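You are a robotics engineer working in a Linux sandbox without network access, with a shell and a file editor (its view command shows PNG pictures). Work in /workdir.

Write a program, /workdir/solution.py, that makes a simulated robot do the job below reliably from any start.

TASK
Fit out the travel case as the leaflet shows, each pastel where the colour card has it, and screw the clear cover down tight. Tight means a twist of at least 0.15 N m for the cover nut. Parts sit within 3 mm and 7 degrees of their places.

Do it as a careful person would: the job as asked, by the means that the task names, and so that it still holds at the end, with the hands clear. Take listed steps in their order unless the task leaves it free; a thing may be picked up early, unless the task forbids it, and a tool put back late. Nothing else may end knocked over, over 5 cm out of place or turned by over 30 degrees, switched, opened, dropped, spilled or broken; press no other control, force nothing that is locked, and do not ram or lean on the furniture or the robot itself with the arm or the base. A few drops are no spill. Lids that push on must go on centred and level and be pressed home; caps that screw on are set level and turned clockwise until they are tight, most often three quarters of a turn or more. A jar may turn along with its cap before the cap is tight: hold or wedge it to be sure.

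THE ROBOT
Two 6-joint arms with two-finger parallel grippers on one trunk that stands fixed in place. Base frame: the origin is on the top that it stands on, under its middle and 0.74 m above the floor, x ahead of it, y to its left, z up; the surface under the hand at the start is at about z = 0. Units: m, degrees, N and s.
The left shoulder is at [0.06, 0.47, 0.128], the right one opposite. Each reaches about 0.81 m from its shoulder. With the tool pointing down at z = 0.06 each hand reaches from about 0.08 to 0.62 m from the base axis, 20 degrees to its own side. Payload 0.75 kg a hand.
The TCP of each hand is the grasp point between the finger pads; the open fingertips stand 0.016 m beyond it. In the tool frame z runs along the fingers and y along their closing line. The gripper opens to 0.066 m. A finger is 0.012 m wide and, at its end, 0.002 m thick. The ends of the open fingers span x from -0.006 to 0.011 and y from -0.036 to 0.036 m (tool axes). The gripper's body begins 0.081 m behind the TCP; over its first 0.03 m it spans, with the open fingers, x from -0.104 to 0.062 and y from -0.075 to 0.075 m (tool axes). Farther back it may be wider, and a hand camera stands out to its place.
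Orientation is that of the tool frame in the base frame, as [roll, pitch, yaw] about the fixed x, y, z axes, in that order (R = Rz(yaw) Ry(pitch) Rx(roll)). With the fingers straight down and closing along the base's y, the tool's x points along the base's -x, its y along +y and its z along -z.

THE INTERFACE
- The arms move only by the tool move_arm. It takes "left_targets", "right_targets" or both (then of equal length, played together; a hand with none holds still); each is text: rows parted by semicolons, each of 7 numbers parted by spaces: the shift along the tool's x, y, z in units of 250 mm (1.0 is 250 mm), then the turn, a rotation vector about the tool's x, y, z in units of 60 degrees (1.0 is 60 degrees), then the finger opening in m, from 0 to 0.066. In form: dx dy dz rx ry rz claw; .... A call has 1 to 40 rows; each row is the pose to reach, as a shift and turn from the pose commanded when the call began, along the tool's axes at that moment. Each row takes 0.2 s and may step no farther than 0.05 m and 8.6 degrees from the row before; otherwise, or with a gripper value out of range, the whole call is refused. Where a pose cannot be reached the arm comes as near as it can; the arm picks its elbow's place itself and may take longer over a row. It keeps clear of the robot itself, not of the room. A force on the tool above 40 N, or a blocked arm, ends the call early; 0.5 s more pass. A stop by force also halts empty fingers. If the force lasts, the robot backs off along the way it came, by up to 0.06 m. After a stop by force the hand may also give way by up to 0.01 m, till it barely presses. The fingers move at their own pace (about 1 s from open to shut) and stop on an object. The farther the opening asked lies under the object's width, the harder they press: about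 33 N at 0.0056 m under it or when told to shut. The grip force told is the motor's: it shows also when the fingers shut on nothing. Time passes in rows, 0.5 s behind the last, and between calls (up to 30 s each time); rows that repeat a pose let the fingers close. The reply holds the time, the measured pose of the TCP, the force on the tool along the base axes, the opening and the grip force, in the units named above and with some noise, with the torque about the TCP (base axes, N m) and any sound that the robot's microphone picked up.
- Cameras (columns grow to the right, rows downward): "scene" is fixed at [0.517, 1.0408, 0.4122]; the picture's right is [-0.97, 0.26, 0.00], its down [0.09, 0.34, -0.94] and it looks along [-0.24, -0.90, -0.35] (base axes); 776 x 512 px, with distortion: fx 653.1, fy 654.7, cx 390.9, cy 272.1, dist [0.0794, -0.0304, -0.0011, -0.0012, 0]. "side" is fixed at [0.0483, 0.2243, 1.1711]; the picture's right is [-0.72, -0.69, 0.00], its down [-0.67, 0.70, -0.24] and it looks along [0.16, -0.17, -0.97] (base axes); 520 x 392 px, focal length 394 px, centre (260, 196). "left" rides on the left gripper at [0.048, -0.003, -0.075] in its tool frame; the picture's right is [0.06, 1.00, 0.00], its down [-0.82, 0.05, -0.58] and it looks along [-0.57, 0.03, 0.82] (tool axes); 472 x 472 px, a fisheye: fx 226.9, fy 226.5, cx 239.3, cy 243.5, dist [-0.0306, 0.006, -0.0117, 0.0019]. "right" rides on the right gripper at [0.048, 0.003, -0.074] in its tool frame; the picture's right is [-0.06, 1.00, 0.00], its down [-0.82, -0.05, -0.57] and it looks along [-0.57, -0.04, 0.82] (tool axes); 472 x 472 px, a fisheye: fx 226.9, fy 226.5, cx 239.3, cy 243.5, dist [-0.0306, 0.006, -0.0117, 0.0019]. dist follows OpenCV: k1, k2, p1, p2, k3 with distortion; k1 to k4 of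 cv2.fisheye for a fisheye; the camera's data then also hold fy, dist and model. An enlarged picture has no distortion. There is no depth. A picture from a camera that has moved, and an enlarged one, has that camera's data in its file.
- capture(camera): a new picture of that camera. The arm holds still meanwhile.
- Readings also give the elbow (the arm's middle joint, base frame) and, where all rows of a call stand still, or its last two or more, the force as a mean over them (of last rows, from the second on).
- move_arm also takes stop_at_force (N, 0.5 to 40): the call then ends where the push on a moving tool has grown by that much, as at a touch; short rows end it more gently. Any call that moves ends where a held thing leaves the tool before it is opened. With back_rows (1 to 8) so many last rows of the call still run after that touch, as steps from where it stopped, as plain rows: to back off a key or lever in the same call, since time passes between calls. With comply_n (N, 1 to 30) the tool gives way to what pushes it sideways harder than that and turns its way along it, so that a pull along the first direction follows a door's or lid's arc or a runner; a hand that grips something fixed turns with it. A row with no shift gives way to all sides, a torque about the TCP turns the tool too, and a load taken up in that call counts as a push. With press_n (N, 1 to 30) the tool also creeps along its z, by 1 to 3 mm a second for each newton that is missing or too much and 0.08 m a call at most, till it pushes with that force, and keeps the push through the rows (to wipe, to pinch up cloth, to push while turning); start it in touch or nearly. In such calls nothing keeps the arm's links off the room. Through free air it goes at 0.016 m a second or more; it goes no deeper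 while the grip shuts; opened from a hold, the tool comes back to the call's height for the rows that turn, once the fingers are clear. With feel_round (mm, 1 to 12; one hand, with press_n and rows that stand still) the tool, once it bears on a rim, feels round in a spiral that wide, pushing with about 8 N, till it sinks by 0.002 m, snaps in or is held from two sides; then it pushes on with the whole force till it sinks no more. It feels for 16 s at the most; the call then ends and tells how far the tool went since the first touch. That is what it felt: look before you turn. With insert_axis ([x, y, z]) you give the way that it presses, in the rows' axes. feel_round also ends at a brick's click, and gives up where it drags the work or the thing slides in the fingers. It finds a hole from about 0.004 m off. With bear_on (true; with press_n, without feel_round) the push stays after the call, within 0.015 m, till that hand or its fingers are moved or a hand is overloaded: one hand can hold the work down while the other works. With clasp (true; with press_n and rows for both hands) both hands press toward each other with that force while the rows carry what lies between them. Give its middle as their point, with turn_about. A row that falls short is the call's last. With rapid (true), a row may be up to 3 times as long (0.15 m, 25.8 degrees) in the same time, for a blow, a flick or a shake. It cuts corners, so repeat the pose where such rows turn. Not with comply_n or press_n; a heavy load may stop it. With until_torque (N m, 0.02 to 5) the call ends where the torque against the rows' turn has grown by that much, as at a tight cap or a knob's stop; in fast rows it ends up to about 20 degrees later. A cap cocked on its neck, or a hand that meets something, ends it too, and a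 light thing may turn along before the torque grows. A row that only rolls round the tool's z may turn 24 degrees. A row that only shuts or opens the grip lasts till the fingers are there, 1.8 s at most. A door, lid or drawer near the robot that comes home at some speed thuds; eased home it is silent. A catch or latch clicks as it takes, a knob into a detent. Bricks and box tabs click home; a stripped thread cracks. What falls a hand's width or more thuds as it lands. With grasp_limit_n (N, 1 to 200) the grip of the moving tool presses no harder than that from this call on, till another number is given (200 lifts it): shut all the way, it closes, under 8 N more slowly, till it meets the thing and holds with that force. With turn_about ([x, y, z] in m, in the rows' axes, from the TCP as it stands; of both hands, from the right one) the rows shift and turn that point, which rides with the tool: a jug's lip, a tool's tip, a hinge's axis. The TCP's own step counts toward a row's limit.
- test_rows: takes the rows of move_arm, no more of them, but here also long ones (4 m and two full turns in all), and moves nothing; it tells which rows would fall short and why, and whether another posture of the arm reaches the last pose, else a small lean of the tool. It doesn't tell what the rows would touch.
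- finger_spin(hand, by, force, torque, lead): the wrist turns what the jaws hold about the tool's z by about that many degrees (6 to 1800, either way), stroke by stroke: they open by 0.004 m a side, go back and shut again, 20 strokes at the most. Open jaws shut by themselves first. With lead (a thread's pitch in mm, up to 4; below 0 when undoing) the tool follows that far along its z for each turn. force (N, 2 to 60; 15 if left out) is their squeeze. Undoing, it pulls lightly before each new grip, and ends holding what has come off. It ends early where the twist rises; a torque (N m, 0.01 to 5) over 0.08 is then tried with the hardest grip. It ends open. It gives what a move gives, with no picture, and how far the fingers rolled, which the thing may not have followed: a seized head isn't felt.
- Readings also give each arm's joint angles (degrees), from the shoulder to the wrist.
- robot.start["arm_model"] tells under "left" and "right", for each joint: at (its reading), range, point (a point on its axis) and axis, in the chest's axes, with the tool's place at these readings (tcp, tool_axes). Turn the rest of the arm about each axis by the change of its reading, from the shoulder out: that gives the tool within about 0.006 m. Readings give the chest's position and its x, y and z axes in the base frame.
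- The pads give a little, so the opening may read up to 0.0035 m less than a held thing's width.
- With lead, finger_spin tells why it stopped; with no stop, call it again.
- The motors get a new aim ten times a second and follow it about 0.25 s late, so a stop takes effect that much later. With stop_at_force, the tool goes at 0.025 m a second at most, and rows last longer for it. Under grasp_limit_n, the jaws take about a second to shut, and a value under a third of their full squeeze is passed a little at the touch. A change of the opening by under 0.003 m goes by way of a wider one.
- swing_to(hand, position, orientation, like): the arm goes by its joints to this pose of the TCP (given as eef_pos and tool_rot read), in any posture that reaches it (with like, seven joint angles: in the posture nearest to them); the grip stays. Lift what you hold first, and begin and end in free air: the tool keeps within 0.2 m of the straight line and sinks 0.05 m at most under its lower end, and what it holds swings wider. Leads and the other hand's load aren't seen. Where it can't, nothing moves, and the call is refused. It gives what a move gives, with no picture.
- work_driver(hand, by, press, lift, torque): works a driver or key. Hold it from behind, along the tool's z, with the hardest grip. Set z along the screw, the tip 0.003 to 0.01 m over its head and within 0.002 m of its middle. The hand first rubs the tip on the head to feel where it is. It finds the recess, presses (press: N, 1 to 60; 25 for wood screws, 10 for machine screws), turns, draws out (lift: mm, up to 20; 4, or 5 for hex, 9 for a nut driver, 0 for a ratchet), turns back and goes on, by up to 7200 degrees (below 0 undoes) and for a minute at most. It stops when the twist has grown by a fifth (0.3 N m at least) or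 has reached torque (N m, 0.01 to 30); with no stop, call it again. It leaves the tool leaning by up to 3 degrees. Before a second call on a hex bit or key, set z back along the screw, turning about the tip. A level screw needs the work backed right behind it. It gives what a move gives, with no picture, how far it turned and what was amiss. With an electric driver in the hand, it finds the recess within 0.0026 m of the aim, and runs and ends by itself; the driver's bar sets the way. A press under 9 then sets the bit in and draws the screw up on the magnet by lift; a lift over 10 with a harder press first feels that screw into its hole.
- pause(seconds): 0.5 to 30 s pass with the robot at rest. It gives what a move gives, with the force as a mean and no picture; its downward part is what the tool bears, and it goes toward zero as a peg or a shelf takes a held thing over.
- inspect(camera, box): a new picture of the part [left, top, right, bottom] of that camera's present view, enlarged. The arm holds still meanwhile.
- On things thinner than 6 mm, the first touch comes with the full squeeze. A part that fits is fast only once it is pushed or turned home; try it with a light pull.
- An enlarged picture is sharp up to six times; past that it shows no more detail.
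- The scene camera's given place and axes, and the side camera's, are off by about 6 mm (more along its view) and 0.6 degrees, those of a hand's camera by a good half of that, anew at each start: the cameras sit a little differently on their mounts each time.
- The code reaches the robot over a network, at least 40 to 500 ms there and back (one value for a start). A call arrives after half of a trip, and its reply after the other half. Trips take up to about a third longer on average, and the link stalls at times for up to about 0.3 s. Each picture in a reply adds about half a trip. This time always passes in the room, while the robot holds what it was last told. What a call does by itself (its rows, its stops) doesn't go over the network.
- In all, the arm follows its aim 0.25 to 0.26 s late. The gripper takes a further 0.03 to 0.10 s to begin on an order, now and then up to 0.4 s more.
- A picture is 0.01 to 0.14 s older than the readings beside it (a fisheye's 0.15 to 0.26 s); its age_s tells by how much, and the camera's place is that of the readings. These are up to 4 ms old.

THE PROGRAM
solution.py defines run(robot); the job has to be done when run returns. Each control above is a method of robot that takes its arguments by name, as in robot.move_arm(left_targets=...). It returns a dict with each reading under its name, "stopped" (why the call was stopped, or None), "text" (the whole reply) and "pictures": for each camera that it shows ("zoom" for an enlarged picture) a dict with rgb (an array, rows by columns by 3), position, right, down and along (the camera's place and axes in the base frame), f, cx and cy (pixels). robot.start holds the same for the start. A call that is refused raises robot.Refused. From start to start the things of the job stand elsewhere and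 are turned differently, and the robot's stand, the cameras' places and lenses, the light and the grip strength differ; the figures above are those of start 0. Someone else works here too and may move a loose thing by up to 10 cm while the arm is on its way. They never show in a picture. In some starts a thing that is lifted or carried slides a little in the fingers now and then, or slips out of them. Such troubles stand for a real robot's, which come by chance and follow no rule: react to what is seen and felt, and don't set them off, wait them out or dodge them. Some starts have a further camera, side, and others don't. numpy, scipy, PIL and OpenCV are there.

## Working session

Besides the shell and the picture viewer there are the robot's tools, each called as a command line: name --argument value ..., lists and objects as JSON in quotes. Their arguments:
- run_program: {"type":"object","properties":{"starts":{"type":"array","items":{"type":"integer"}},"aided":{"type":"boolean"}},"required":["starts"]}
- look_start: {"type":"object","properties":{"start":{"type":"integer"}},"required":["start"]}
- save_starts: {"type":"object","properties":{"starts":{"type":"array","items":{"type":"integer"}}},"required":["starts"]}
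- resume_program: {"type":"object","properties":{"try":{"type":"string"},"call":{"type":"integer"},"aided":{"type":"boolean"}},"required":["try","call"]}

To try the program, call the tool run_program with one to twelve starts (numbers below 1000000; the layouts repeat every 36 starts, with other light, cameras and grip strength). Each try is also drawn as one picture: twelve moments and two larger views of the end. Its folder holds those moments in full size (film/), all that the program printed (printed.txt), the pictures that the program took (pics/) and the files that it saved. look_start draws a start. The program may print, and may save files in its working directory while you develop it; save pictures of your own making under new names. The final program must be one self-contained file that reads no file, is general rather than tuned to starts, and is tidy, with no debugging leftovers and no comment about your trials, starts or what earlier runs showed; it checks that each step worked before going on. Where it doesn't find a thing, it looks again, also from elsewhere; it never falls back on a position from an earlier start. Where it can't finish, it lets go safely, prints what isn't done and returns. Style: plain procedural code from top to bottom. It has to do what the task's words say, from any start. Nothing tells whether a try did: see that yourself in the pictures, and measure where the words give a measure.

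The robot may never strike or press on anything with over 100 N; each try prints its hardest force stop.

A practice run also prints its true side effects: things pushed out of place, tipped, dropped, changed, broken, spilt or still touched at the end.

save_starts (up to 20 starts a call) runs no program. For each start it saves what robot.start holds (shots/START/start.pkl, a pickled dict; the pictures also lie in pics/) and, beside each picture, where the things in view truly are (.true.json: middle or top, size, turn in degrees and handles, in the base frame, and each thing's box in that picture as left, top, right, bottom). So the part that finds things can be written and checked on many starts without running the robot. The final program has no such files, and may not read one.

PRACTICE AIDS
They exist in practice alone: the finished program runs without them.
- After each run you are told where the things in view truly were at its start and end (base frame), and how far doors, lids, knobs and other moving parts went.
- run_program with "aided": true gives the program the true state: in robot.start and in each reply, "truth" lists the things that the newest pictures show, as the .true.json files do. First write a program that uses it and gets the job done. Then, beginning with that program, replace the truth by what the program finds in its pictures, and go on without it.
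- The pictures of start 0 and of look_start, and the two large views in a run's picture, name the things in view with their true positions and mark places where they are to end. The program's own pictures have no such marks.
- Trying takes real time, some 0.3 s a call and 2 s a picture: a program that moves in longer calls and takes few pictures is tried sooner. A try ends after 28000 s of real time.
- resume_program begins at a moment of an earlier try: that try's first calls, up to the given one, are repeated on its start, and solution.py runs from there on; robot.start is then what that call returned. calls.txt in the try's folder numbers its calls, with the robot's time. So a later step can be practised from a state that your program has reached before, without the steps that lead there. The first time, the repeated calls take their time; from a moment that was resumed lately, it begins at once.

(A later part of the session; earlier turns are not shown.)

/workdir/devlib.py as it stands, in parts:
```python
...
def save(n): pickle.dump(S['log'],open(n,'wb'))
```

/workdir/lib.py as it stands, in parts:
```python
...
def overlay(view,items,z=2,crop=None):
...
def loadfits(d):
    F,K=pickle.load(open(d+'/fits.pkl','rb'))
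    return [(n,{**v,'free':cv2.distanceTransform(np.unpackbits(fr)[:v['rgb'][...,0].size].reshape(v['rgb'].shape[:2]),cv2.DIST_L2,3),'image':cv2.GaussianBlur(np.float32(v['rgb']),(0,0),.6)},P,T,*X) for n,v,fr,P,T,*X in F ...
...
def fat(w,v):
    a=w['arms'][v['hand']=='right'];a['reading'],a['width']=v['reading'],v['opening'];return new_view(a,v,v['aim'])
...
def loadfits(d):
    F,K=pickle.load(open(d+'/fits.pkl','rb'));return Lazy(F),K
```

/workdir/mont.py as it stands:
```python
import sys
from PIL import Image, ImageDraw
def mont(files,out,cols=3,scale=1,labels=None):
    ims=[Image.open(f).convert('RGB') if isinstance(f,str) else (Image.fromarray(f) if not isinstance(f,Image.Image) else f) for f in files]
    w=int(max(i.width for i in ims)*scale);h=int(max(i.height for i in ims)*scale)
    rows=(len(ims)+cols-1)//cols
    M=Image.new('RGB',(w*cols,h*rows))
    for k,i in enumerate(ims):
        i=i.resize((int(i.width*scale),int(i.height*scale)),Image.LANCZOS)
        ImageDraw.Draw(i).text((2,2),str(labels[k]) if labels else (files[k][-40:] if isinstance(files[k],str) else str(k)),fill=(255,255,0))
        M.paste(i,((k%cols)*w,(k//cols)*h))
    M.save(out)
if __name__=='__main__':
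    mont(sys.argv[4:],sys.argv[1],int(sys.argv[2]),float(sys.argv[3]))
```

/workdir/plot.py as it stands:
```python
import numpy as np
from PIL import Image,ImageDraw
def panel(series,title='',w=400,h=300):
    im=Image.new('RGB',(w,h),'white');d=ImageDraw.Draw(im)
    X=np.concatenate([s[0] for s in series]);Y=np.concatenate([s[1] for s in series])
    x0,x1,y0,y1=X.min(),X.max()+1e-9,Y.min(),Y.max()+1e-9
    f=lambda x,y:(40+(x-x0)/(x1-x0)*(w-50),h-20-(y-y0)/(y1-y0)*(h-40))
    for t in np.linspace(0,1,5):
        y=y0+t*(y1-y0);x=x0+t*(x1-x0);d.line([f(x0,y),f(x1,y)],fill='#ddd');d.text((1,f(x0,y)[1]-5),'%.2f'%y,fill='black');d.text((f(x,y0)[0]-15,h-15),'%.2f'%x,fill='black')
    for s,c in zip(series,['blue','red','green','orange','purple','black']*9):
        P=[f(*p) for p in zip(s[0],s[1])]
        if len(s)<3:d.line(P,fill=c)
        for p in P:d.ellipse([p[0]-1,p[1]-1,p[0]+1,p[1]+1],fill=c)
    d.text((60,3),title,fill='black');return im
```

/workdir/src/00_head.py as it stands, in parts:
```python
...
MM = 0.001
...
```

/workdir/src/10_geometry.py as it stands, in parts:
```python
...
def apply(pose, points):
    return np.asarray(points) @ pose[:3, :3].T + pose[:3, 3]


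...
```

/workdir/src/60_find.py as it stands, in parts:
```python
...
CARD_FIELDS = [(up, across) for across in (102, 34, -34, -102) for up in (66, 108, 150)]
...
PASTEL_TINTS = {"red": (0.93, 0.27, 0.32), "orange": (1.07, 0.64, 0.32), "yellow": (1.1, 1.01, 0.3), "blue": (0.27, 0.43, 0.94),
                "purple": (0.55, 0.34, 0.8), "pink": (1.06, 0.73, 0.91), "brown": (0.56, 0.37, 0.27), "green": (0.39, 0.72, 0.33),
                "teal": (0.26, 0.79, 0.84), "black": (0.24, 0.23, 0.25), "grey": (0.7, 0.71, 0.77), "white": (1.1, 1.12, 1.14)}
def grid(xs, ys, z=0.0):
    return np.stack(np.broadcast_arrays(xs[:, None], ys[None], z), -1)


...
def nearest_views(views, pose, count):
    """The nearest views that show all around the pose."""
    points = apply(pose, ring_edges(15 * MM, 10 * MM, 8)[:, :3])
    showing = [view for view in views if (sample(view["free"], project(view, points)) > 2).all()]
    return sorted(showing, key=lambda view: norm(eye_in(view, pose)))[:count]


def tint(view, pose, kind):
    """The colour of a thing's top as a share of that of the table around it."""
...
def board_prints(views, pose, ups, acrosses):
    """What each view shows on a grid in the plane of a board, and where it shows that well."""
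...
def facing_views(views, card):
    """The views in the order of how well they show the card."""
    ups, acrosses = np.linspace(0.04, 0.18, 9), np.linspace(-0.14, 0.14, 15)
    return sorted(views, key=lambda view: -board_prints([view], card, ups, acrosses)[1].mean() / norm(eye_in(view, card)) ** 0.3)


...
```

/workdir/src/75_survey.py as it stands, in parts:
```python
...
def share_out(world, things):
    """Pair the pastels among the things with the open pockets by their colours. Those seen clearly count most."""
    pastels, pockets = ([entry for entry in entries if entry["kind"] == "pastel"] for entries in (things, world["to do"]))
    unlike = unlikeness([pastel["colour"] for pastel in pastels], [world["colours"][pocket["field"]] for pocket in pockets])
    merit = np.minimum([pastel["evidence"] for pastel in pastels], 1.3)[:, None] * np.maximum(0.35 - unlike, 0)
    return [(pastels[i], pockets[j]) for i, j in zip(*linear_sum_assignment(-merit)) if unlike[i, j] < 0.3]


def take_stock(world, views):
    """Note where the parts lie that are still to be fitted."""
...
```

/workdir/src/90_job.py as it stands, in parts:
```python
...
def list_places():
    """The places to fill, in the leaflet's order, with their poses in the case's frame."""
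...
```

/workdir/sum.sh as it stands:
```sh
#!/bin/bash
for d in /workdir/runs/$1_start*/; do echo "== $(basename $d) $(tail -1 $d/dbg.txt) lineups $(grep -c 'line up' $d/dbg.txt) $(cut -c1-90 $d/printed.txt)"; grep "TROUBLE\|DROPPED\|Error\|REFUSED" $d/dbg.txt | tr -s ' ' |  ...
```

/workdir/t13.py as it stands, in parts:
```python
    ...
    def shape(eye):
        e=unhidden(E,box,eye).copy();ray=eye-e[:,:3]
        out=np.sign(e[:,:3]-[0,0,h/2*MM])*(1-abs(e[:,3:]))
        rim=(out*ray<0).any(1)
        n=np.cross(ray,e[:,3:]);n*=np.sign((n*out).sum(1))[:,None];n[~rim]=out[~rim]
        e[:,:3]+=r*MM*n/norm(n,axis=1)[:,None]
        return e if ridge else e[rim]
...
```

run_program --starts '[3026,21632,22354,23075,23767,24489,25210,25931,26652,27373,28099,28820]'

```text
start 3026: the program ran to its end; ended at 1751 s after 884 calls; force stops 0; side effects: none; picture: runs/041_start3026/film.png
truly, at the start (base frame, m): case divider middle [0.196, 0.0, 0.015], turned 0.0 degrees; case divider middle [0.23, 0.0, 0.015], turned 0.0 degrees; case divider middle [0.264, 0.0, 0.015], turned 0.0 degrees; yellow half stick middle [0.492, -0.309, 0.008], turned 21.0 degrees; orange half stick middle [0.311, -0.373, 0.012], turned 59.0 degrees; red half stick middle [0.126, -0.102, 0.008], turned 1.0 degrees; pink half stick middle [0.353, -0.494, 0.008], turned 165.0 degrees; purple half stick middle [0.261, -0.304, 0.012], turned 171.0 degrees; blue half stick middle [0.109, -0.266, 0.008], turned -2.0 degrees; teal half stick middle [0.274, -0.218, 0.012], turned 115.0 degrees; green half stick middle [0.335, -0.202, 0.012], turned -180.0 degrees; brown half stick middle [0.216, -0.492, 0.008], turned 133.0 degrees; white half stick middle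 [0.068, -0.097, 0.008], turned 120.0 degrees; grey half stick middle [0.563, -0.45, 0.008], turned 123.0 degrees; black half stick middle [0.492, -0.244, 0.008], turned -44.0 degrees; clear case cover middle [0.326, 0.388, 0.011], turned -169.0 degrees
truly, at the end (base frame, m): case divider middle [0.384, -0.067, 0.018], turned -90.0 degrees; case divider middle [0.385, 0.0, 0.018], turned -90.0 degrees; case divider middle [0.384, 0.065, 0.018], turned 90.0 degrees; yellow half stick middle [0.419, 0.097, 0.018], turned 90.0 degrees; orange half stick middle [0.386, 0.098, 0.018], turned -91.0 degrees; red half stick middle [0.351, 0.1, 0.018], turned -90.0 degrees; pink half stick middle [0.419, 0.032, 0.018], turned -91.0 degrees; purple half stick middle [0.385, 0.033, 0.018], turned -91.0 degrees; blue half stick middle [0.35, 0.032, 0.018], turned 90.0 degrees; teal half stick middle [0.419, -0.035, 0.018], turned 89.0 degrees; green half stick middle [0.385, -0.033, 0.018], turned -91.0 degrees; brown half stick middle [0.35, -0.033, 0.018], turned 90.0 degrees; white half stick middle [0.417, -0.099, 0.018], turned -90.0 degrees; grey half stick middle [0.384, -0.1, 0.018], turned -90.0 degrees; black half stick middle [0.35, -0.099, 0.018], turned 89.0 degrees; clear case cover middle [0.385, 0.001, 0.041], turned -90.0 degrees

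start 21632: the program ran to its end; ended at 2113 s after 940 calls; force stops 0; side effects: none; picture: runs/041_start21632/film.png
truly, at the start (base frame, m): case divider middle [0.146, 0.15, 0.015], turned 0.0 degrees; case divider middle [0.18, 0.15, 0.015], turned 0.0 degrees; case divider middle [0.214, 0.15, 0.015], turned 0.0 degrees; yellow half stick middle [0.154, 0.0, 0.008], turned -139.0 degrees; orange half stick middle [0.491, 0.057, 0.008], turned 32.0 degrees; red half stick middle [0.251, -0.248, 0.012], turned 18.0 degrees; pink half stick middle [0.316, -0.198, 0.012], turned -124.0 degrees; purple half stick middle [0.305, -0.057, 0.012], turned 0.0 degrees; blue half stick middle [0.177, -0.342, 0.008], turned 54.0 degrees; teal half stick middle [0.224, -0.195, 0.012], turned -119.0 degrees; green half stick middle [0.434, -0.197, 0.008], turned 114.0 degrees; brown half stick middle [0.446, -0.299, 0.008], turned -90.0 degrees; white half stick middle [0.211, -0.085, 0.012], turned -167.0 degrees; grey half stick middle [0.301, -0.36, 0.008], turned -176.0 degrees; black half stick middle [0.024, -0.225, 0.008], turned 137.0 degrees; clear case cover middle [0.215, 0.496, 0.011], turned -86.0 degrees
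truly, at the end (base frame, m): case divider middle [0.335, 0.085, 0.018], turned 90.0 degrees; case divider middle [0.335, 0.15, 0.018], turned 90.0 degrees; case divider middle [0.335, 0.217, 0.018], turned 90.0 degrees; yellow half stick middle [0.369, 0.249, 0.018], turned -90.0 degrees; orange half stick middle [0.336, 0.249, 0.018], turned 89.0 degrees; red half stick middle [0.302, 0.25, 0.018], turned 89.0 degrees; pink half stick middle [0.37, 0.183, 0.018], turned -91.0 degrees; purple half stick middle [0.335, 0.184, 0.018], turned 89.0 degrees; blue half stick middle [0.301, 0.184, 0.018], turned 89.0 degrees; teal half stick middle [0.369, 0.117, 0.018], turned -90.0 degrees; green half stick middle [0.334, 0.119, 0.018], turned -90.0 degrees; brown half stick middle [0.3, 0.118, 0.018], turned -90.0 degrees; white half stick middle [0.368, 0.053, 0.018], turned -90.0 degrees; grey half stick middle [0.334, 0.053, 0.018], turned -90.0 degrees; black half stick middle [0.3, 0.053, 0.018], turned 90.0 degrees; clear case cover middle [0.334, 0.15, 0.041], turned -91.0 degrees

start 22354: the program ran to its end; ended at 1685 s after 925 calls; force stops 0; side effects: none; picture: runs/041_start22354/film.png
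truly, at the start (base frame, m): case divider middle [0.146, 0.1, 0.015], turned 0.0 degrees; case divider middle [0.18, 0.1, 0.015], turned 0.0 degrees; case divider middle [0.214, 0.1, 0.015], turned 0.0 degrees; yellow half stick middle [0.212, -0.137, 0.012], turned 44.0 degrees; orange half stick middle [0.461, 0.017, 0.008], turned 56.0 degrees; red half stick middle [0.238, -0.424, 0.008], turned -38.0 degrees; pink half stick middle [0.006, -0.268, 0.008], turned 8.0 degrees; purple half stick middle [-0.009, -0.132, 0.008], turned -172.0 degrees; blue half stick middle [0.12, -0.028, 0.008], turned -90.0 degrees; teal half stick middle [0.134, -0.286, 0.008], turned 144.0 degrees; green half stick middle [0.444, -0.07, 0.008], turned 114.0 degrees; brown half stick middle [0.363, -0.169, 0.012], turned -171.0 degrees; white half stick middle [0.349, -0.239, 0.012], turned -25.0 degrees; grey half stick middle [0.1, -0.128, 0.008], turned -105.0 degrees; black half stick middle [0.334, -0.305, 0.012], turned 47.0 degrees; clear case cover middle [0.229, 0.443, 0.011], turned 98.0 degrees
truly, at the end (base frame, m): case divider middle [0.335, 0.034, 0.018], turned 90.0 degrees; case divider middle [0.335, 0.1, 0.018], turned 90.0 degrees; case divider middle [0.335, 0.166, 0.018], turned 90.0 degrees; yellow half stick middle [0.369, 0.199, 0.018], turned 90.0 degrees; orange half stick middle [0.335, 0.199, 0.018], turned 90.0 degrees; red half stick middle [0.301, 0.199, 0.018], turned -90.0 degrees; pink half stick middle [0.369, 0.132, 0.018], turned 90.0 degrees; purple half stick middle [0.335, 0.134, 0.018], turned -90.0 degrees; blue half stick middle [0.301, 0.133, 0.018], turned -90.0 degrees; teal half stick middle [0.369, 0.068, 0.018], turned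 -91.0 degrees; green half stick middle [0.334, 0.068, 0.018], turned 90.0 degrees; brown half stick middle [0.301, 0.067, 0.018], turned -90.0 degrees; white half stick middle [0.369, 0.001, 0.018], turned 89.0 degrees; grey half stick middle [0.336, 0.002, 0.018], turned -90.0 degrees; black half stick middle [0.301, 0.002, 0.018], turned 90.0 degrees; clear case cover middle [0.335, 0.099, 0.041], turned 90.0 degrees

start 23075: the program ran to its end; ended at 2630 s after 1292 calls; force stops 0; side effects: none; picture: runs/041_start23075/film.png
truly, at the start (base frame, m): case divider middle [0.196, 0.1, 0.015], turned 0.0 degrees; case divider middle [0.23, 0.1, 0.015], turned 0.0 degrees; case divider middle [0.264, 0.1, 0.015], turned 0.0 degrees; yellow half stick middle [0.304, -0.277, 0.012], turned -74.0 degrees; orange half stick middle [0.121, 0.036, 0.008], turned -4.0 degrees; red half stick middle [0.505, 0.004, 0.008], turned 67.0 degrees; pink half stick middle [0.558, -0.388, 0.008], turned -19.0 degrees; purple half stick middle [0.513, -0.135, 0.008], turned 69.0 degrees; blue half stick middle [0.503, -0.242, 0.008], turned -125.0 degrees; teal half stick middle [0.102, -0.107, 0.008], turned 178.0 degrees; green half stick middle [0.384, -0.412, 0.008], turned -174.0 degrees; brown half stick middle [0.224, -0.394, 0.008], turned 160.0 degrees; white half stick middle [0.357, -0.29, 0.012], turned -22.0 degrees; grey half stick middle [0.217, 0.193, 0.008], turned 13.0 degrees; black half stick middle [0.049, -0.223, 0.008], turned -147.0 degrees; clear case cover middle [0.339, 0.46, 0.011], turned -99.0 degrees
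truly, at the end (base frame, m): case divider middle [0.387, 0.035, 0.018], turned 90.0 degrees; case divider middle [0.387, 0.101, 0.018], turned 90.0 degrees; case divider middle [0.386, 0.167, 0.018], turned 90.0 degrees; yellow half stick middle [0.42, 0.2, 0.018], turned -90.0 degrees; orange half stick middle [0.386, 0.201, 0.018], turned -90.0 degrees; red half stick middle [0.352, 0.201, 0.018], turned 90.0 degrees; pink half stick middle [0.421, 0.133, 0.018], turned -90.0 degrees; purple half stick middle [0.386, 0.134, 0.018], turned 90.0 degrees; blue half stick middle [0.353, 0.134, 0.018], turned -90.0 degrees; teal half stick middle [0.421, 0.068, 0.018], turned -90.0 degrees; green half stick middle [0.386, 0.069, 0.018], turned -89.0 degrees; brown half stick middle [0.353, 0.067, 0.018], turned 90.0 degrees; white half stick middle [0.42, 0.002, 0.018], turned 89.0 degrees; grey half stick middle [0.386, 0.001, 0.018], turned -90.0 degrees; black half stick middle [0.353, 0.003, 0.018], turned -90.0 degrees; clear case cover middle [0.386, 0.101, 0.041], turned -90.0 degrees

start 23767: the program ran to its end; ended at 1655 s after 910 calls; force stops 0; side effects: none; picture: runs/041_start23767/film.png
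truly, at the start (base frame, m): case divider middle [0.196, 0.1, 0.015], turned 0.0 degrees; case divider middle [0.23, 0.1, 0.015], turned 0.0 degrees; case divider middle [0.264, 0.1, 0.015], turned 0.0 degrees; yellow half stick middle [0.276, -0.214, 0.012], turned -25.0 degrees; orange half stick middle [0.429, -0.399, 0.008], turned -158.0 degrees; red half stick middle [0.26, -0.396, 0.008], turned 71.0 degrees; pink half stick middle [0.549, -0.072, 0.008], turned 123.0 degrees; purple half stick middle [0.191, -0.026, 0.008], turned 55.0 degrees; blue half stick middle [0.103, -0.083, 0.008], turned 169.0 degrees; teal half stick middle [0.347, -0.2, 0.012], turned -178.0 degrees; green half stick middle [0.174, -0.106, 0.008], turned -102.0 degrees; brown half stick middle [0.096, -0.214, 0.008], turned 137.0 degrees; white half stick middle [0.465, -0.098, 0.008], turned -113.0 degrees; grey half stick middle [0.145, 0.254, 0.008], turned -156.0 degrees; black half stick middle [0.54, -0.305, 0.008], turned -167.0 degrees; clear case cover middle [0.31, 0.458, 0.011], turned 119.0 degrees
truly, at the end (base frame, m): case divider middle [0.385, 0.033, 0.018], turned 90.0 degrees; case divider middle [0.385, 0.099, 0.018], turned 89.0 degrees; case divider middle [0.386, 0.165, 0.018], turned 90.0 degrees; yellow half stick middle [0.42, 0.198, 0.018], turned -90.0 degrees; orange half stick middle [0.386, 0.198, 0.018], turned -91.0 degrees; red half stick middle [0.352, 0.198, 0.018], turned 89.0 degrees; pink half stick middle [0.42, 0.131, 0.018], turned 90.0 degrees; purple half stick middle [0.386, 0.132, 0.018], turned 90.0 degrees; blue half stick middle [0.352, 0.132, 0.018], turned 90.0 degrees; teal half stick middle [0.419, 0.065, 0.018],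 turned 89.0 degrees; green half stick middle [0.385, 0.066, 0.018], turned -91.0 degrees; brown half stick middle [0.351, 0.068, 0.018], turned -91.0 degrees; white half stick middle [0.417, 0.001, 0.018], turned -90.0 degrees; grey half stick middle [0.384, 0.0, 0.018], turned -90.0 degrees; black half stick middle [0.35, 0.001, 0.018], turned -90.0 degrees; clear case cover middle [0.385, 0.098, 0.041], turned 90.0 degrees

start 24489: the program ran to its end; ended at 1775 s after 915 calls; force stops 0; side effects: none; picture: runs/041_start24489/film.png
truly, at the start (base frame, m): case divider middle [0.146, 0.1, 0.015], turned 0.0 degrees; case divider middle [0.18, 0.1, 0.015], turned 0.0 degrees; case divider middle [0.214, 0.1, 0.015], turned 0.0 degrees; yellow half stick middle [0.423, -0.38, 0.008], turned 153.0 degrees; orange half stick middle [0.271, -0.27, 0.012], turned 103.0 degrees; red half stick middle [0.258, -0.198, 0.012], turned -93.0 degrees; pink half stick middle [0.069, -0.11, 0.008], turned -139.0 degrees; purple half stick middle [0.36, -0.238, 0.012], turned -104.0 degrees; blue half stick middle [0.047, -0.23, 0.008], turned 40.0 degrees; teal half stick middle [0.353, -0.408, 0.008], turned -80.0 degrees; green half stick middle [0.164, -0.068, 0.008], turned -170.0 degrees; brown half stick middle [0.37, -0.142, 0.012], turned -71.0 degrees; white half stick middle [0.282, -0.406, 0.008], turned 25.0 degrees; grey half stick middle [0.464, -0.099, 0.008], turned 12.0 degrees; black half stick middle [0.447, -0.19, 0.008], turned 20.0 degrees; clear case cover middle [0.32, 0.363, 0.011], turned -172.0 degrees
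truly, at the end (base frame, m): case divider middle [0.334, 0.033, 0.018], turned 90.0 degrees; case divider middle [0.334, 0.1, 0.018], turned 90.0 degrees; case divider middle [0.335, 0.166, 0.018], turned 90.0 degrees; yellow half stick middle [0.369, 0.198, 0.018], turned 90.0 degrees; orange half stick middle [0.335, 0.198, 0.018], turned 90.0 degrees; red half stick middle [0.301, 0.199, 0.018], turned -90.0 degrees; pink half stick middle [0.368, 0.132, 0.018], turned -90.0 degrees; purple half stick middle [0.334, 0.133, 0.018], turned 90.0 degrees; blue half stick middle [0.301, 0.133, 0.018], turned -91.0 degrees; teal half stick middle [0.368, 0.067, 0.018], turned 90.0 degrees; green half stick middle [0.335, 0.066, 0.018], turned 90.0 degrees; brown half stick middle [0.3, 0.066, 0.018], turned -90.0 degrees; white half stick middle [0.369, 0.001, 0.018], turned 90.0 degrees; grey half stick middle [0.333, 0.0, 0.018], turned 90.0 degrees; black half stick middle [0.3, 0.001, 0.018], turned 90.0 degrees; clear case cover middle [0.335, 0.099, 0.041], turned -90.0 degrees

start 25210: the program ran to its end; ended at 1983 s after 1076 calls; force stops 0; side effects: none; picture: runs/041_start25210/film.png
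truly, at the start (base frame, m): case divider middle [0.146, 0.1, 0.015], turned 0.0 degrees; case divider middle [0.18, 0.1, 0.015], turned 0.0 degrees; case divider middle [0.214, 0.1, 0.015], turned 0.0 degrees; yellow half stick middle [0.028, -0.135, 0.008], turned -8.0 degrees; orange half stick middle [0.462, -0.126, 0.008], turned 67.0 degrees; red half stick middle [0.417, -0.319, 0.008], turned 110.0 degrees; pink half stick middle [0.246, -0.127, 0.012], turned -92.0 degrees; purple half stick middle [0.286, -0.306, 0.012], turned 92.0 degrees; blue half stick middle [0.309, -0.124, 0.012], turned 84.0 degrees; teal half stick middle [0.242, -0.194, 0.012], turned 3.0 degrees; green half stick middle [0.105, -0.282, 0.008], turned 18.0 degrees; brown half stick middle [0.456, -0.05, 0.008], turned 58.0 degrees; white half stick middle [0.186, -0.059, 0.008], turned 6.0 degrees; grey half stick middle [0.084, 0.075, 0.008], turned 71.0 degrees; black half stick middle [0.153, -0.128, 0.008], turned 46.0 degrees; clear case cover middle [0.24, 0.473, 0.011], turned -110.0 degrees
truly, at the end (base frame, m): case divider middle [0.336, 0.033, 0.018], turned 90.0 degrees; case divider middle [0.336, 0.099, 0.018], turned 90.0 degrees; case divider middle [0.335, 0.166, 0.018], turned 90.0 degrees; yellow half stick middle [0.369, 0.199, 0.018], turned -90.0 degrees; orange half stick middle [0.335, 0.198, 0.018], turned 90.0 degrees; red half stick middle [0.302, 0.199, 0.018], turned 90.0 degrees; pink half stick middle [0.37, 0.134, 0.018], turned -90.0 degrees; purple half stick middle [0.335, 0.134, 0.018], turned -90.0 degrees; blue half stick middle [0.302, 0.134, 0.018], turned 90.0 degrees; teal half stick middle [0.37, 0.066, 0.018], turned 90.0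 degrees; green half stick middle [0.334, 0.066, 0.018], turned -90.0 degrees; brown half stick middle [0.302, 0.067, 0.018], turned 90.0 degrees; white half stick middle [0.37, 0.001, 0.018], turned 90.0 degrees; grey half stick middle [0.336, 0.001, 0.018], turned 90.0 degrees; black half stick middle [0.302, 0.001, 0.018], turned 90.0 degrees; clear case cover middle [0.335, 0.1, 0.041], turned -90.0 degrees

start 25931: the program ran to its end; ended at 1798 s after 935 calls; force stops 0; side effects: none; picture: runs/041_start25931/film.png
truly, at the start (base frame, m): case divider middle [0.196, 0.15, 0.015], turned 0.0 degrees; case divider middle [0.23, 0.15, 0.015], turned 0.0 degrees; case divider middle [0.264, 0.15, 0.015], turned 0.0 degrees; yellow half stick middle [0.245, -0.32, 0.008], turned 178.0 degrees; orange half stick middle [0.359, -0.073, 0.012], turned -123.0 degrees; red half stick middle [0.292, -0.125, 0.012], turned -74.0 degrees; pink half stick middle [0.154, -0.094, 0.008], turned 2.0 degrees; purple half stick middle [0.237, 0.0, 0.008], turned -134.0 degrees; blue half stick middle [0.515, -0.127, 0.008], turned 91.0 degrees; teal half stick middle [0.383, -0.163, 0.012], turned 176.0 degrees; green half stick middle [0.285, -0.19, 0.012], turned -111.0 degrees; brown half stick middle [0.499, -0.067, 0.008], turned -36.0 degrees; white half stick middle [0.52, 0.05, 0.008], turned -74.0 degrees; grey half stick middle [0.176, 0.013, 0.008], turned -60.0 degrees; black half stick middle [0.334, -0.332, 0.008], turned -129.0 degrees; clear case cover middle [0.302, 0.505, 0.011], turned -21.0 degrees
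truly, at the end (base frame, m): case divider middle [0.384, 0.085, 0.018], turned 90.0 degrees; case divider middle [0.384, 0.151, 0.018], turned 90.0 degrees; case divider middle [0.384, 0.217, 0.018], turned 90.0 degrees; yellow half stick middle [0.418, 0.25, 0.018], turned -90.0 degrees; orange half stick middle [0.384, 0.25, 0.018], turned -90.0 degrees; red half stick middle [0.351, 0.249, 0.018], turned 90.0 degrees; pink half stick middle [0.419, 0.183, 0.018], turned 90.0 degrees; purple half stick middle [0.384, 0.184, 0.018], turned -90.0 degrees; blue half stick middle [0.35, 0.184, 0.018], turned 90.0 degrees; teal half stick middle [0.418, 0.118, 0.018], turned -90.0 degrees; green half stick middle [0.384, 0.118, 0.018], turned -90.0 degrees; brown half stick middle [0.35, 0.119, 0.018], turned 90.0 degrees; white half stick middle [0.417, 0.053, 0.018], turned -90.0 degrees; grey half stick middle [0.383, 0.053, 0.018], turned -90.0 degrees; black half stick middle [0.349, 0.053, 0.018], turned -90.0 degrees; clear case cover middle [0.384, 0.151, 0.041], turned -90.0 degrees

start 26652: the program ran to its end; ended at 1788 s after 956 calls; force stops 0; side effects: none; picture: runs/041_start26652/film.png
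truly, at the start (base frame, m): case divider middle [0.196, 0.1, 0.015], turned 0.0 degrees; case divider middle [0.23, 0.1, 0.015], turned 0.0 degrees; case divider middle [0.264, 0.1, 0.015], turned 0.0 degrees; yellow half stick middle [0.135, -0.235, 0.008], turned -141.0 degrees; orange half stick middle [0.215, -0.246, 0.008], turned 78.0 degrees; red half stick middle [0.104, -0.038, 0.008], turned -58.0 degrees; pink half stick middle [0.481, -0.248, 0.008], turned -28.0 degrees; purple half stick middle [0.208, -0.089, 0.008], turned -169.0 degrees; blue half stick middle [0.47, -0.327, 0.008], turned 41.0 degrees; teal half stick middle [0.194, -0.376, 0.008], turned 49.0 degrees; green half stick middle [0.31, -0.378, 0.008], turned 105.0 degrees; brown half stick middle [0.128, 0.065, 0.008], turned -73.0 degrees; white half stick middle [0.394, -0.407, 0.008], turned -66.0 degrees; grey half stick middle [0.486, -0.183, 0.008], turned -50.0 degrees; black half stick middle [0.137, -0.13, 0.008], turned 96.0 degrees; clear case cover middle [0.292, 0.37, 0.011], turned -175.0 degrees
truly, at the end (base frame, m): case divider middle [0.384, 0.034, 0.018], turned 90.0 degrees; case divider middle [0.385, 0.1, 0.018], turned 90.0 degrees; case divider middle [0.386, 0.166, 0.018], turned 89.0 degrees; yellow half stick middle [0.421, 0.199, 0.018], turned -90.0 degrees; orange half stick middle [0.387, 0.199, 0.018], turned 90.0 degrees; red half stick middle [0.352, 0.199, 0.018], turned -90.0 degrees; pink half stick middle [0.42, 0.132, 0.018], turned -90.0 degrees; purple half stick middle [0.385, 0.133, 0.018], turned -91.0 degrees; blue half stick middle [0.352, 0.133, 0.018], turned 90.0 degrees; teal half stick middle [0.419, 0.067, 0.018], turned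 89.0 degrees; green half stick middle [0.384, 0.067, 0.018], turned -90.0 degrees; brown half stick middle [0.351, 0.067, 0.018], turned -90.0 degrees; white half stick middle [0.417, 0.002, 0.018], turned -91.0 degrees; grey half stick middle [0.384, 0.001, 0.018], turned 90.0 degrees; black half stick middle [0.35, 0.001, 0.018], turned 89.0 degrees; clear case cover middle [0.386, 0.099, 0.041], turned -90.0 degrees

start 27373: the program ran to its end; ended at 2239 s after 1220 calls; force stops 0; side effects: none; picture: runs/041_start27373/film.png
truly, at the start (base frame, m): case divider middle [0.196, 0.1, 0.015], turned 0.0 degrees; case divider middle [0.23, 0.1, 0.015], turned 0.0 degrees; case divider middle [0.264, 0.1, 0.015], turned 0.0 degrees; yellow half stick middle [0.492, -0.248, 0.008], turned -100.0 degrees; orange half stick middle [0.207, -0.149, 0.008], turned -14.0 degrees; red half stick middle [0.505, 0.025, 0.008], turned -157.0 degrees; pink half stick middle [0.335, -0.131, 0.012], turned 163.0 degrees; purple half stick middle [0.156, -0.349, 0.008], turned -156.0 degrees; blue half stick middle [0.493, -0.131, 0.008], turned -104.0 degrees; teal half stick middle [0.504, -0.392, 0.008], turned -8.0 degrees; green half stick middle [0.413, -0.305, 0.012], turned 156.0 degrees; brown half stick middle [0.434, -0.382, 0.008], turned -83.0 degrees; white half stick middle [0.099, -0.038, 0.008], turned 121.0 degrees; grey half stick middle [0.129, -0.119, 0.008], turned -28.0 degrees; black half stick middle [0.322, -0.413, 0.008], turned -11.0 degrees; clear case cover middle [0.371, 0.482, 0.011], turned -100.0 degrees
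truly, at the end (base frame, m): case divider middle [0.385, 0.033, 0.018], turned 90.0 degrees; case divider middle [0.386, 0.099, 0.018], turned 90.0 degrees; case divider middle [0.386, 0.165, 0.018], turned 90.0 degrees; yellow half stick middle [0.386, 0.197, 0.018], turned -90.0 degrees; orange half stick middle [0.352, 0.067, 0.018], turned -90.0 degrees; red half stick middle [0.352, 0.199, 0.018], turned -90.0 degrees; pink half stick middle [0.42, 0.131, 0.018], turned 90.0 degrees; purple half stick middle [0.386, 0.131, 0.018], turned -90.0 degrees; blue half stick middle [0.351, 0.132, 0.018], turned -91.0 degrees; teal half stick middle [0.418, 0.065, 0.018], turned 90.0 degrees; green half stick middle [0.385, 0.067, 0.018], turned 90.0 degrees; brown half stick middle [0.385, 0.001, 0.018], turned -90.0 degrees; white half stick middle [0.42, 0.198, 0.018], turned 90.0 degrees; grey half stick middle [0.419, 0.001, 0.018], turned -90.0 degrees; black half stick middle [0.351, 0.001, 0.018], turned 89.0 degrees; clear case cover middle [0.386, 0.099, 0.041], turned -90.0 degrees

start 28099: the program ran to its end; ended at 1964 s after 957 calls; force stops 0; side effects: none; picture: runs/041_start28099/film.png
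truly, at the start (base frame, m): case divider middle [0.146, 0.1, 0.015], turned 0.0 degrees; case divider middle [0.18, 0.1, 0.015], turned 0.0 degrees; case divider middle [0.214, 0.1, 0.015], turned 0.0 degrees; yellow half stick middle [0.469, -0.002, 0.008], turned 115.0 degrees; orange half stick middle [0.287, -0.12, 0.012], turned 48.0 degrees; red half stick middle [0.079, 0.07, 0.008], turned -178.0 degrees; pink half stick middle [0.128, -0.084, 0.008], turned 96.0 degrees; purple half stick middle [0.051, -0.136, 0.008], turned -9.0 degrees; blue half stick middle [0.453, -0.098, 0.008], turned 161.0 degrees; teal half stick middle [0.47, -0.356, 0.008], turned -77.0 degrees; green half stick middle [0.278, -0.412, 0.008], turned 153.0 degrees; brown half stick middle [0.186, -0.013, 0.008], turned -53.0 degrees; white half stick middle [0.214, -0.151, 0.012], turned -150.0 degrees; grey half stick middle [0.453, -0.24, 0.008], turned 170.0 degrees; black half stick middle [0.346, -0.138, 0.012], turned 15.0 degrees; clear case cover middle [0.356, 0.457, 0.011], turned -93.0 degrees
truly, at the end (base frame, m): case divider middle [0.334, 0.034, 0.018], turned 90.0 degrees; case divider middle [0.335, 0.1, 0.018], turned 90.0 degrees; case divider middle [0.335, 0.166, 0.018], turned 89.0 degrees; yellow half stick middle [0.37, 0.199, 0.018], turned 89.0 degrees; orange half stick middle [0.336, 0.199, 0.018], turned 90.0 degrees; red half stick middle [0.302, 0.2, 0.018], turned -90.0 degrees; pink half stick middle [0.369, 0.132, 0.018], turned 90.0 degrees; purple half stick middle [0.335, 0.132, 0.018], turned -90.0 degrees; blue half stick middle [0.301, 0.134, 0.018], turned -90.0 degrees; teal half stick middle [0.369, 0.067, 0.018], turned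 -91.0 degrees; green half stick middle [0.334, 0.066, 0.018], turned -90.0 degrees; brown half stick middle [0.301, 0.067, 0.018], turned -90.0 degrees; white half stick middle [0.369, 0.001, 0.018], turned -91.0 degrees; grey half stick middle [0.333, 0.001, 0.018], turned -91.0 degrees; black half stick middle [0.299, 0.001, 0.018], turned 90.0 degrees; clear case cover middle [0.335, 0.099, 0.041], turned -90.0 degrees

start 28820: the program ran to its end; ended at 1725 s after 917 calls; force stops 0; side effects: none; picture: runs/041_start28820/film.png
truly, at the start (base frame, m): case divider middle [0.196, 0.05, 0.015], turned 0.0 degrees; case divider middle [0.23, 0.05, 0.015], turned 0.0 degrees; case divider middle [0.264, 0.05, 0.015], turned 0.0 degrees; yellow half stick middle [0.269, -0.16, 0.012], turned 95.0 degrees; orange half stick middle [0.483, -0.272, 0.008], turned 115.0 degrees; red half stick middle [0.495, -0.344, 0.008], turned -149.0 degrees; pink half stick middle [0.496, -0.125, 0.008], turned -34.0 degrees; purple half stick middle [0.125, 0.038, 0.008], turned 85.0 degrees; blue half stick middle [0.556, -0.379, 0.008], turned -165.0 degrees; teal half stick middle [0.497, -0.184, 0.008], turned 145.0 degrees; green half stick middle [0.138, -0.247, 0.008], turned 94.0 degrees; brown half stick middle [0.22, -0.05, 0.008], turned -136.0 degrees; white half stick middle [0.506, -0.061, 0.008], turned -169.0 degrees; grey half stick middle [0.298, -0.466, 0.008], turned 16.0 degrees; black half stick middle [0.402, -0.267, 0.012], turned -135.0 degrees; clear case cover middle [0.363, 0.428, 0.011], turned -118.0 degrees
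truly, at the end (base frame, m): case divider middle [0.386, -0.015, 0.018], turned -90.0 degrees; case divider middle [0.386, 0.051, 0.018], turned 90.0 degrees; case divider middle [0.386, 0.117, 0.018], turned 90.0 degrees; yellow half stick middle [0.42, 0.15, 0.018], turned 90.0 degrees; orange half stick middle [0.386, 0.15, 0.018], turned 90.0 degrees; red half stick middle [0.352, 0.15, 0.018], turned -90.0 degrees; pink half stick middle [0.42, 0.084, 0.018], turned 90.0 degrees; purple half stick middle [0.387, 0.083, 0.018], turned 90.0 degrees; blue half stick middle [0.353, 0.084, 0.018], turned -90.0 degrees; teal half stick middle [0.42, 0.017, 0.018], turned -90.0 degrees; green half stick middle [0.387, 0.019, 0.018], turned 90.0 degrees; brown half stick middle [0.352, 0.019, 0.018], turned -91.0 degrees; white half stick middle [0.421, -0.048, 0.018], turned -90.0 degrees; grey half stick middle [0.386, -0.048, 0.018], turned 90.0 degrees; black half stick middle [0.352, -0.048, 0.018], turned -90.0 degrees; clear case cover middle [0.386, 0.051, 0.041], turned -90.0 degrees
```

```bash
cd /workdir; ./sum.sh 041 2>&1 | cut -c1-160; cat runs/041_*/printed.txt; grep "CARD\|colour\|PLAN\|STOCK\|card" runs/041_start27373/dbg.txt | cut -c1-150 | head -60
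```

```text
== 041_start21632 940 real time 1799 cpu 85 lineups 18 
324 TROUBLE the pastel is not where it was
== 041_start22354 925 real time 1616 cpu 76 lineups 18 
291 TROUBLE the pastel is not where it was
== 041_start23075 1292 real time 2154 cpu 89 lineups 30 
173 TROUBLE not seated
320 TROUBLE not seated
876 TROUBLE the pastel is not where it was
== 041_start23767 910 real time 1539 cpu 70 lineups 18 
== 041_start24489 915 real time 1613 cpu 75 lineups 19 
165 TROUBLE not seated
== 041_start25210 1076 real time 1885 cpu 71 lineups 22 
166 TROUBLE not seated
== 041_start25931 935 real time 1665 cpu 81 lineups 18 
200 TROUBLE the pastel is not where it was
== 041_start26652 956 real time 1682 cpu 76 lineups 18 
226 TROUBLE the pastel is not where it was
== 041_start27373 1220 real time 2018 cpu 84 lineups 29 
206 TROUBLE the divider does not go home
== 041_start28099 957 real time 1732 cpu 74 lineups 21 
129 TROUBLE not seated
== 041_start28820 917 real time 1618 cpu 81 lineups 18 
777 TROUBLE the nut slipped out of the fingers
777 DROPPED [240.89 -25.15 11.25] [145.11 141.92 -0.67] 0.0
== 041_start3026 884 real time 1628 cpu 67 lineups 18 
34 card shares [0.53 0.6  0.59 0.6  0.66 0.67 0.61 0.58 0.58 0.54 0.5 ]
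34 fit#7 card 2015 0.66 [ 0.34  0.13 -2.46 -0.25 -0.2  -0.14]
34 CARD [0.16 0.25 0.11 0.17 0.15 0.11 0.13 0.11 0.09 0.1  0.31 0.13] [ 0  2 11  3  4  5  1  7  8  9  6 10]
47 STOCK missing [] [('pastel', 1.55), ('pastel', 1.48), ('pastel', 1.02)] 25
47 PLAN divider 1 0.9 inf
50    colour [0.99 0.83 0.62]
92 PLAN divider 2 0.9 inf
94    colour [1.04 0.9  0.7 ]
250 STOCK missing [] [('nut', 1.83), ('pastel', 1.51), ('pastel', 1.02)] 25
250 PLAN divider 2 0.9 inf
252    colour [1.05 0.91 0.73]
355 PLAN divider 3 1.1 inf
357    colour [0.87 0.76 0.6 ]
394 PLAN pastel 1 of bay 1 inf 2.8
397    colour [0.96 0.29 0.33]
417 PLAN pastel 1 of bay 1 0.6 inf
421    colour [0.69 0.19 0.22]
447 PLAN pastel 2 of bay 1 inf 0.6
450    colour [0.99 1.   0.57]
471 PLAN pastel 2 of bay 1 0.6 inf
474    colour [1.01 0.92 0.23]
500 PLAN pastel 3 of bay 1 1.4 inf
502    colour [1.07 1.08 1.1 ]
528 PLAN pastel 1 of bay 2 3.6 0.7
531    colour [0.32 0.46 0.94]
549 PLAN pastel 1 of bay 2 0.6 inf
552    colour [0.24 0.38 0.86]
578 PLAN pastel 2 of bay 2 inf 3.0
581    colour [0.51 0.31 0.75]
600 PLAN pastel 2 of bay 2 0.6 inf
603    colour [0.54 0.33 0.77]
630 PLAN pastel 3 of bay 2 11.5 0.8
633    colour [1.01 0.82 1.  ]
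654 PLAN pastel 3 of bay 2 0.6 inf
657    colour [0.98 0.67 0.84]
682 PLAN pastel 1 of bay 3 1.7 inf
685    colour [0.89 0.48 0.2 ]
716 PLAN pastel 2 of bay 3 2.3 inf
718    colour [0.49 0.82 0.38]
751 PLAN pastel 3 of bay 3 2.7 inf
753    colour [0.28 0.78 0.83]
784 PLAN pastel 1 of bay 4 0.7 inf
786    colour [0.29 0.25 0.25]
812 PLAN pastel 2 of bay 4 1.0 inf
814    colour [0.68 0.42 0.29]
844 PLAN pastel 3 of bay 4 1.5 inf
846    colour [0.72 0.7  0.74]
876 PLAN the cover 0.1 inf
879    colour [0.46 0.35 0.29]
912 PLAN nut 1 0.5 inf
914    colour [0.43 0.36 0.12]
1061 PLAN nut 2 0.6 inf
1064    colour [0.73 0.63 0.25]
```

```bash
cd /workdir && cat > t48.py <<'E'
from lib import *
from PIL import Image
F,K=loadfits('runs/041_start27373')
w,V=K['stock'][0];V=[fat(w,v) for v in V]
card=w['boards'][0][0]
P=np.concatenate([apply(card,grid((up+np.array([-11,11]))*MM,np.linspace(a-22,a+22,20)*MM)).reshape(-1,3) for up,a in CARD_FIELDS])
vs=facing_views(V,card)
ims=[cv2.resize(overlay(v,[P],2),(600,600),interpolation=cv2.INTER_AREA) for v in (vs[0],vs[1],V[2],V[14])]
Image.fromarray(np.vstack([np.hstack(ims[:2]),np.hstack(ims[2:])])).save('o.png')
E
python t48.py
```

```text
(no output)
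```

View /workdir/o.png

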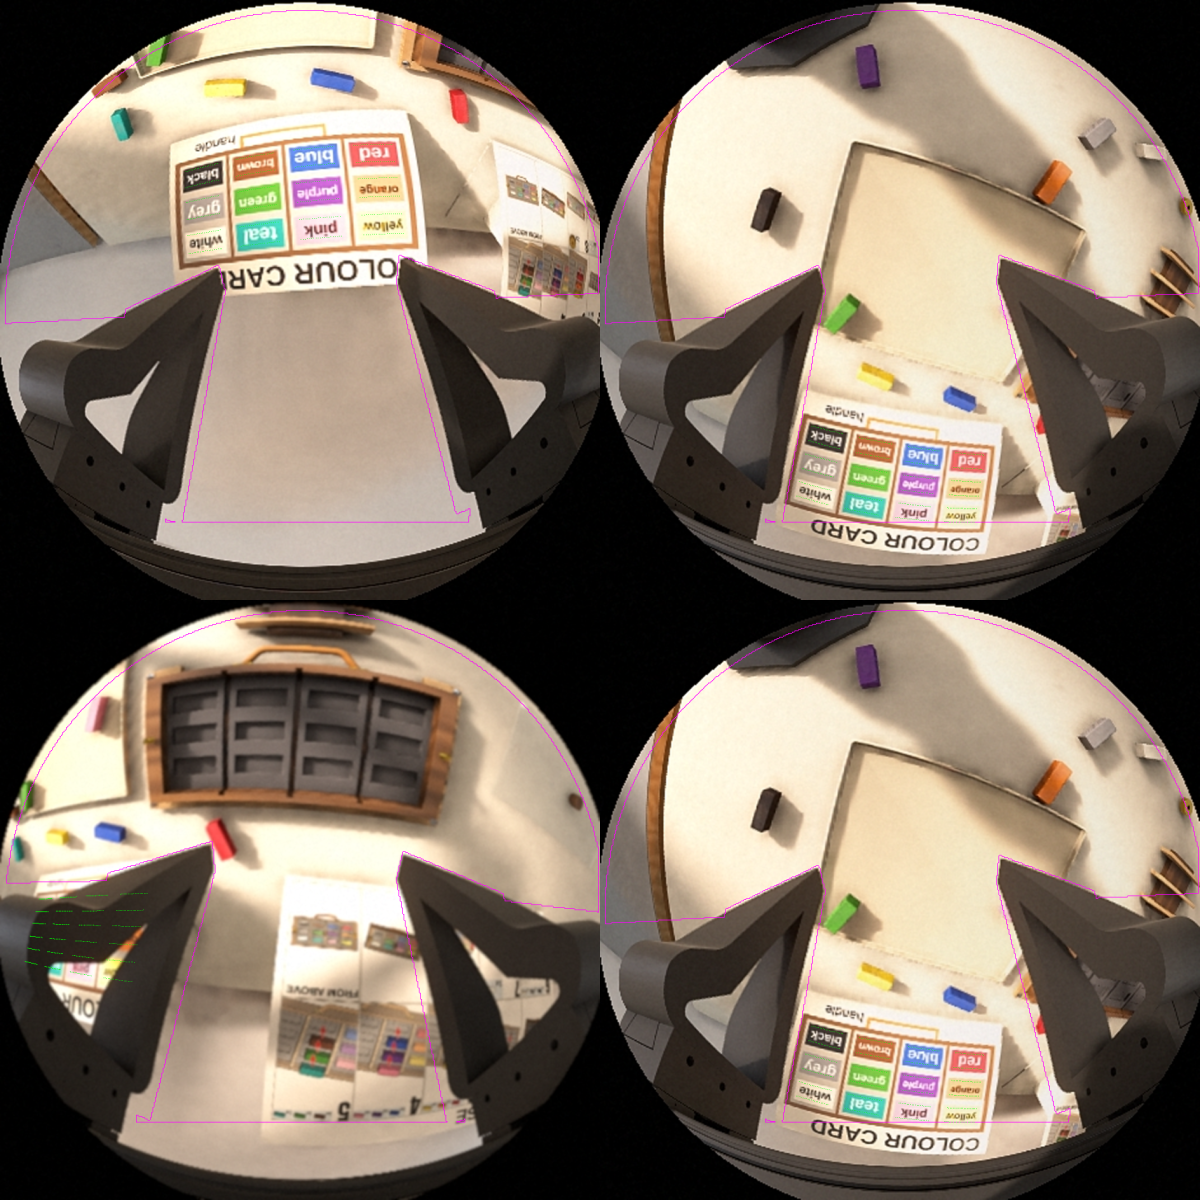

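```bash
cd /workdir && cat > t51.py <<'E'
from lib import *
import gc
out={}
ds=sorted(glob.glob('runs/02[4-9]_*')+glob.glob('runs/03[3489]_*')+glob.glob('runs/04[01]_*'))[int(sys.argv[1])::2]
for d in ds:
    try: F,K=loadfits(d);w,V=K['stock'][0]
    except Exception as e: continue
    del F,K;gc.collect();DBG.clear()
    V=[fat(w,v) for v in V];card=w['boards'][0][0]
    ims,seen=board_prints(V,card,np.arange(0,216,1.)*MM,np.arange(-152,152.1,1.)*MM)
    k=seen.mean((1,2))>.05
    w.update({'vacant':[],'to do':list_places(),'fitted':{},'loose':[],'colours':list(PASTEL_TINTS.values())});take_stock(w,V)
    P={p['field']:(t['colour'],t['evidence'],t['pose'],[tint(v,t['pose'],'pastel') for v in nearest_views(V,t['pose'],5)]) for t,p in share_out(w,w['loose'])}
    out[d[5:]]=np.uint8(ims[k]),np.packbits(seen[k]>0,axis=2),P
pickle.dump(out,open('cards%s.pkl'%sys.argv[1],'wb'))
E
(python t51.py 0 & python t51.py 1; wait) 2>&1 | tail -5; ls -la cards*.pkl; cat > t52.py <<'E'
from lib import *
from PIL import Image
D={**pickle.load(open('cards0.pkl','rb')),**pickle.load(open('cards1.pkl','rb'))}
D={int(k.split('start')[1]):v for k,v in sorted(D.items())};print(len(D))
ims=[]
for s,(I,S,P) in D.items():
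    S=np.unpackbits(S,axis=2)[:,:,:I.shape[2]];k=S.mean((1,2)).argmax();im=cv2.resize((I[k]*S[k][...,None])[::-1,::-1],(140,100),interpolation=cv2.INTER_AREA);cv2.putText(im,str(s),(2,96),0,.4,(255,0,0));ims.append(im)
while len(ims)%10: ims.append(ims[0]*0)
Image.fromarray(np.vstack([np.hstack(ims[k:k+10]) for k in range(0,len(ims),10)])).save('o.png')
E
python t52.py
```

```text
Still running in the background as job /tmp/bash_jobs.1000/0ff98da73d0a (pid 26785).
```

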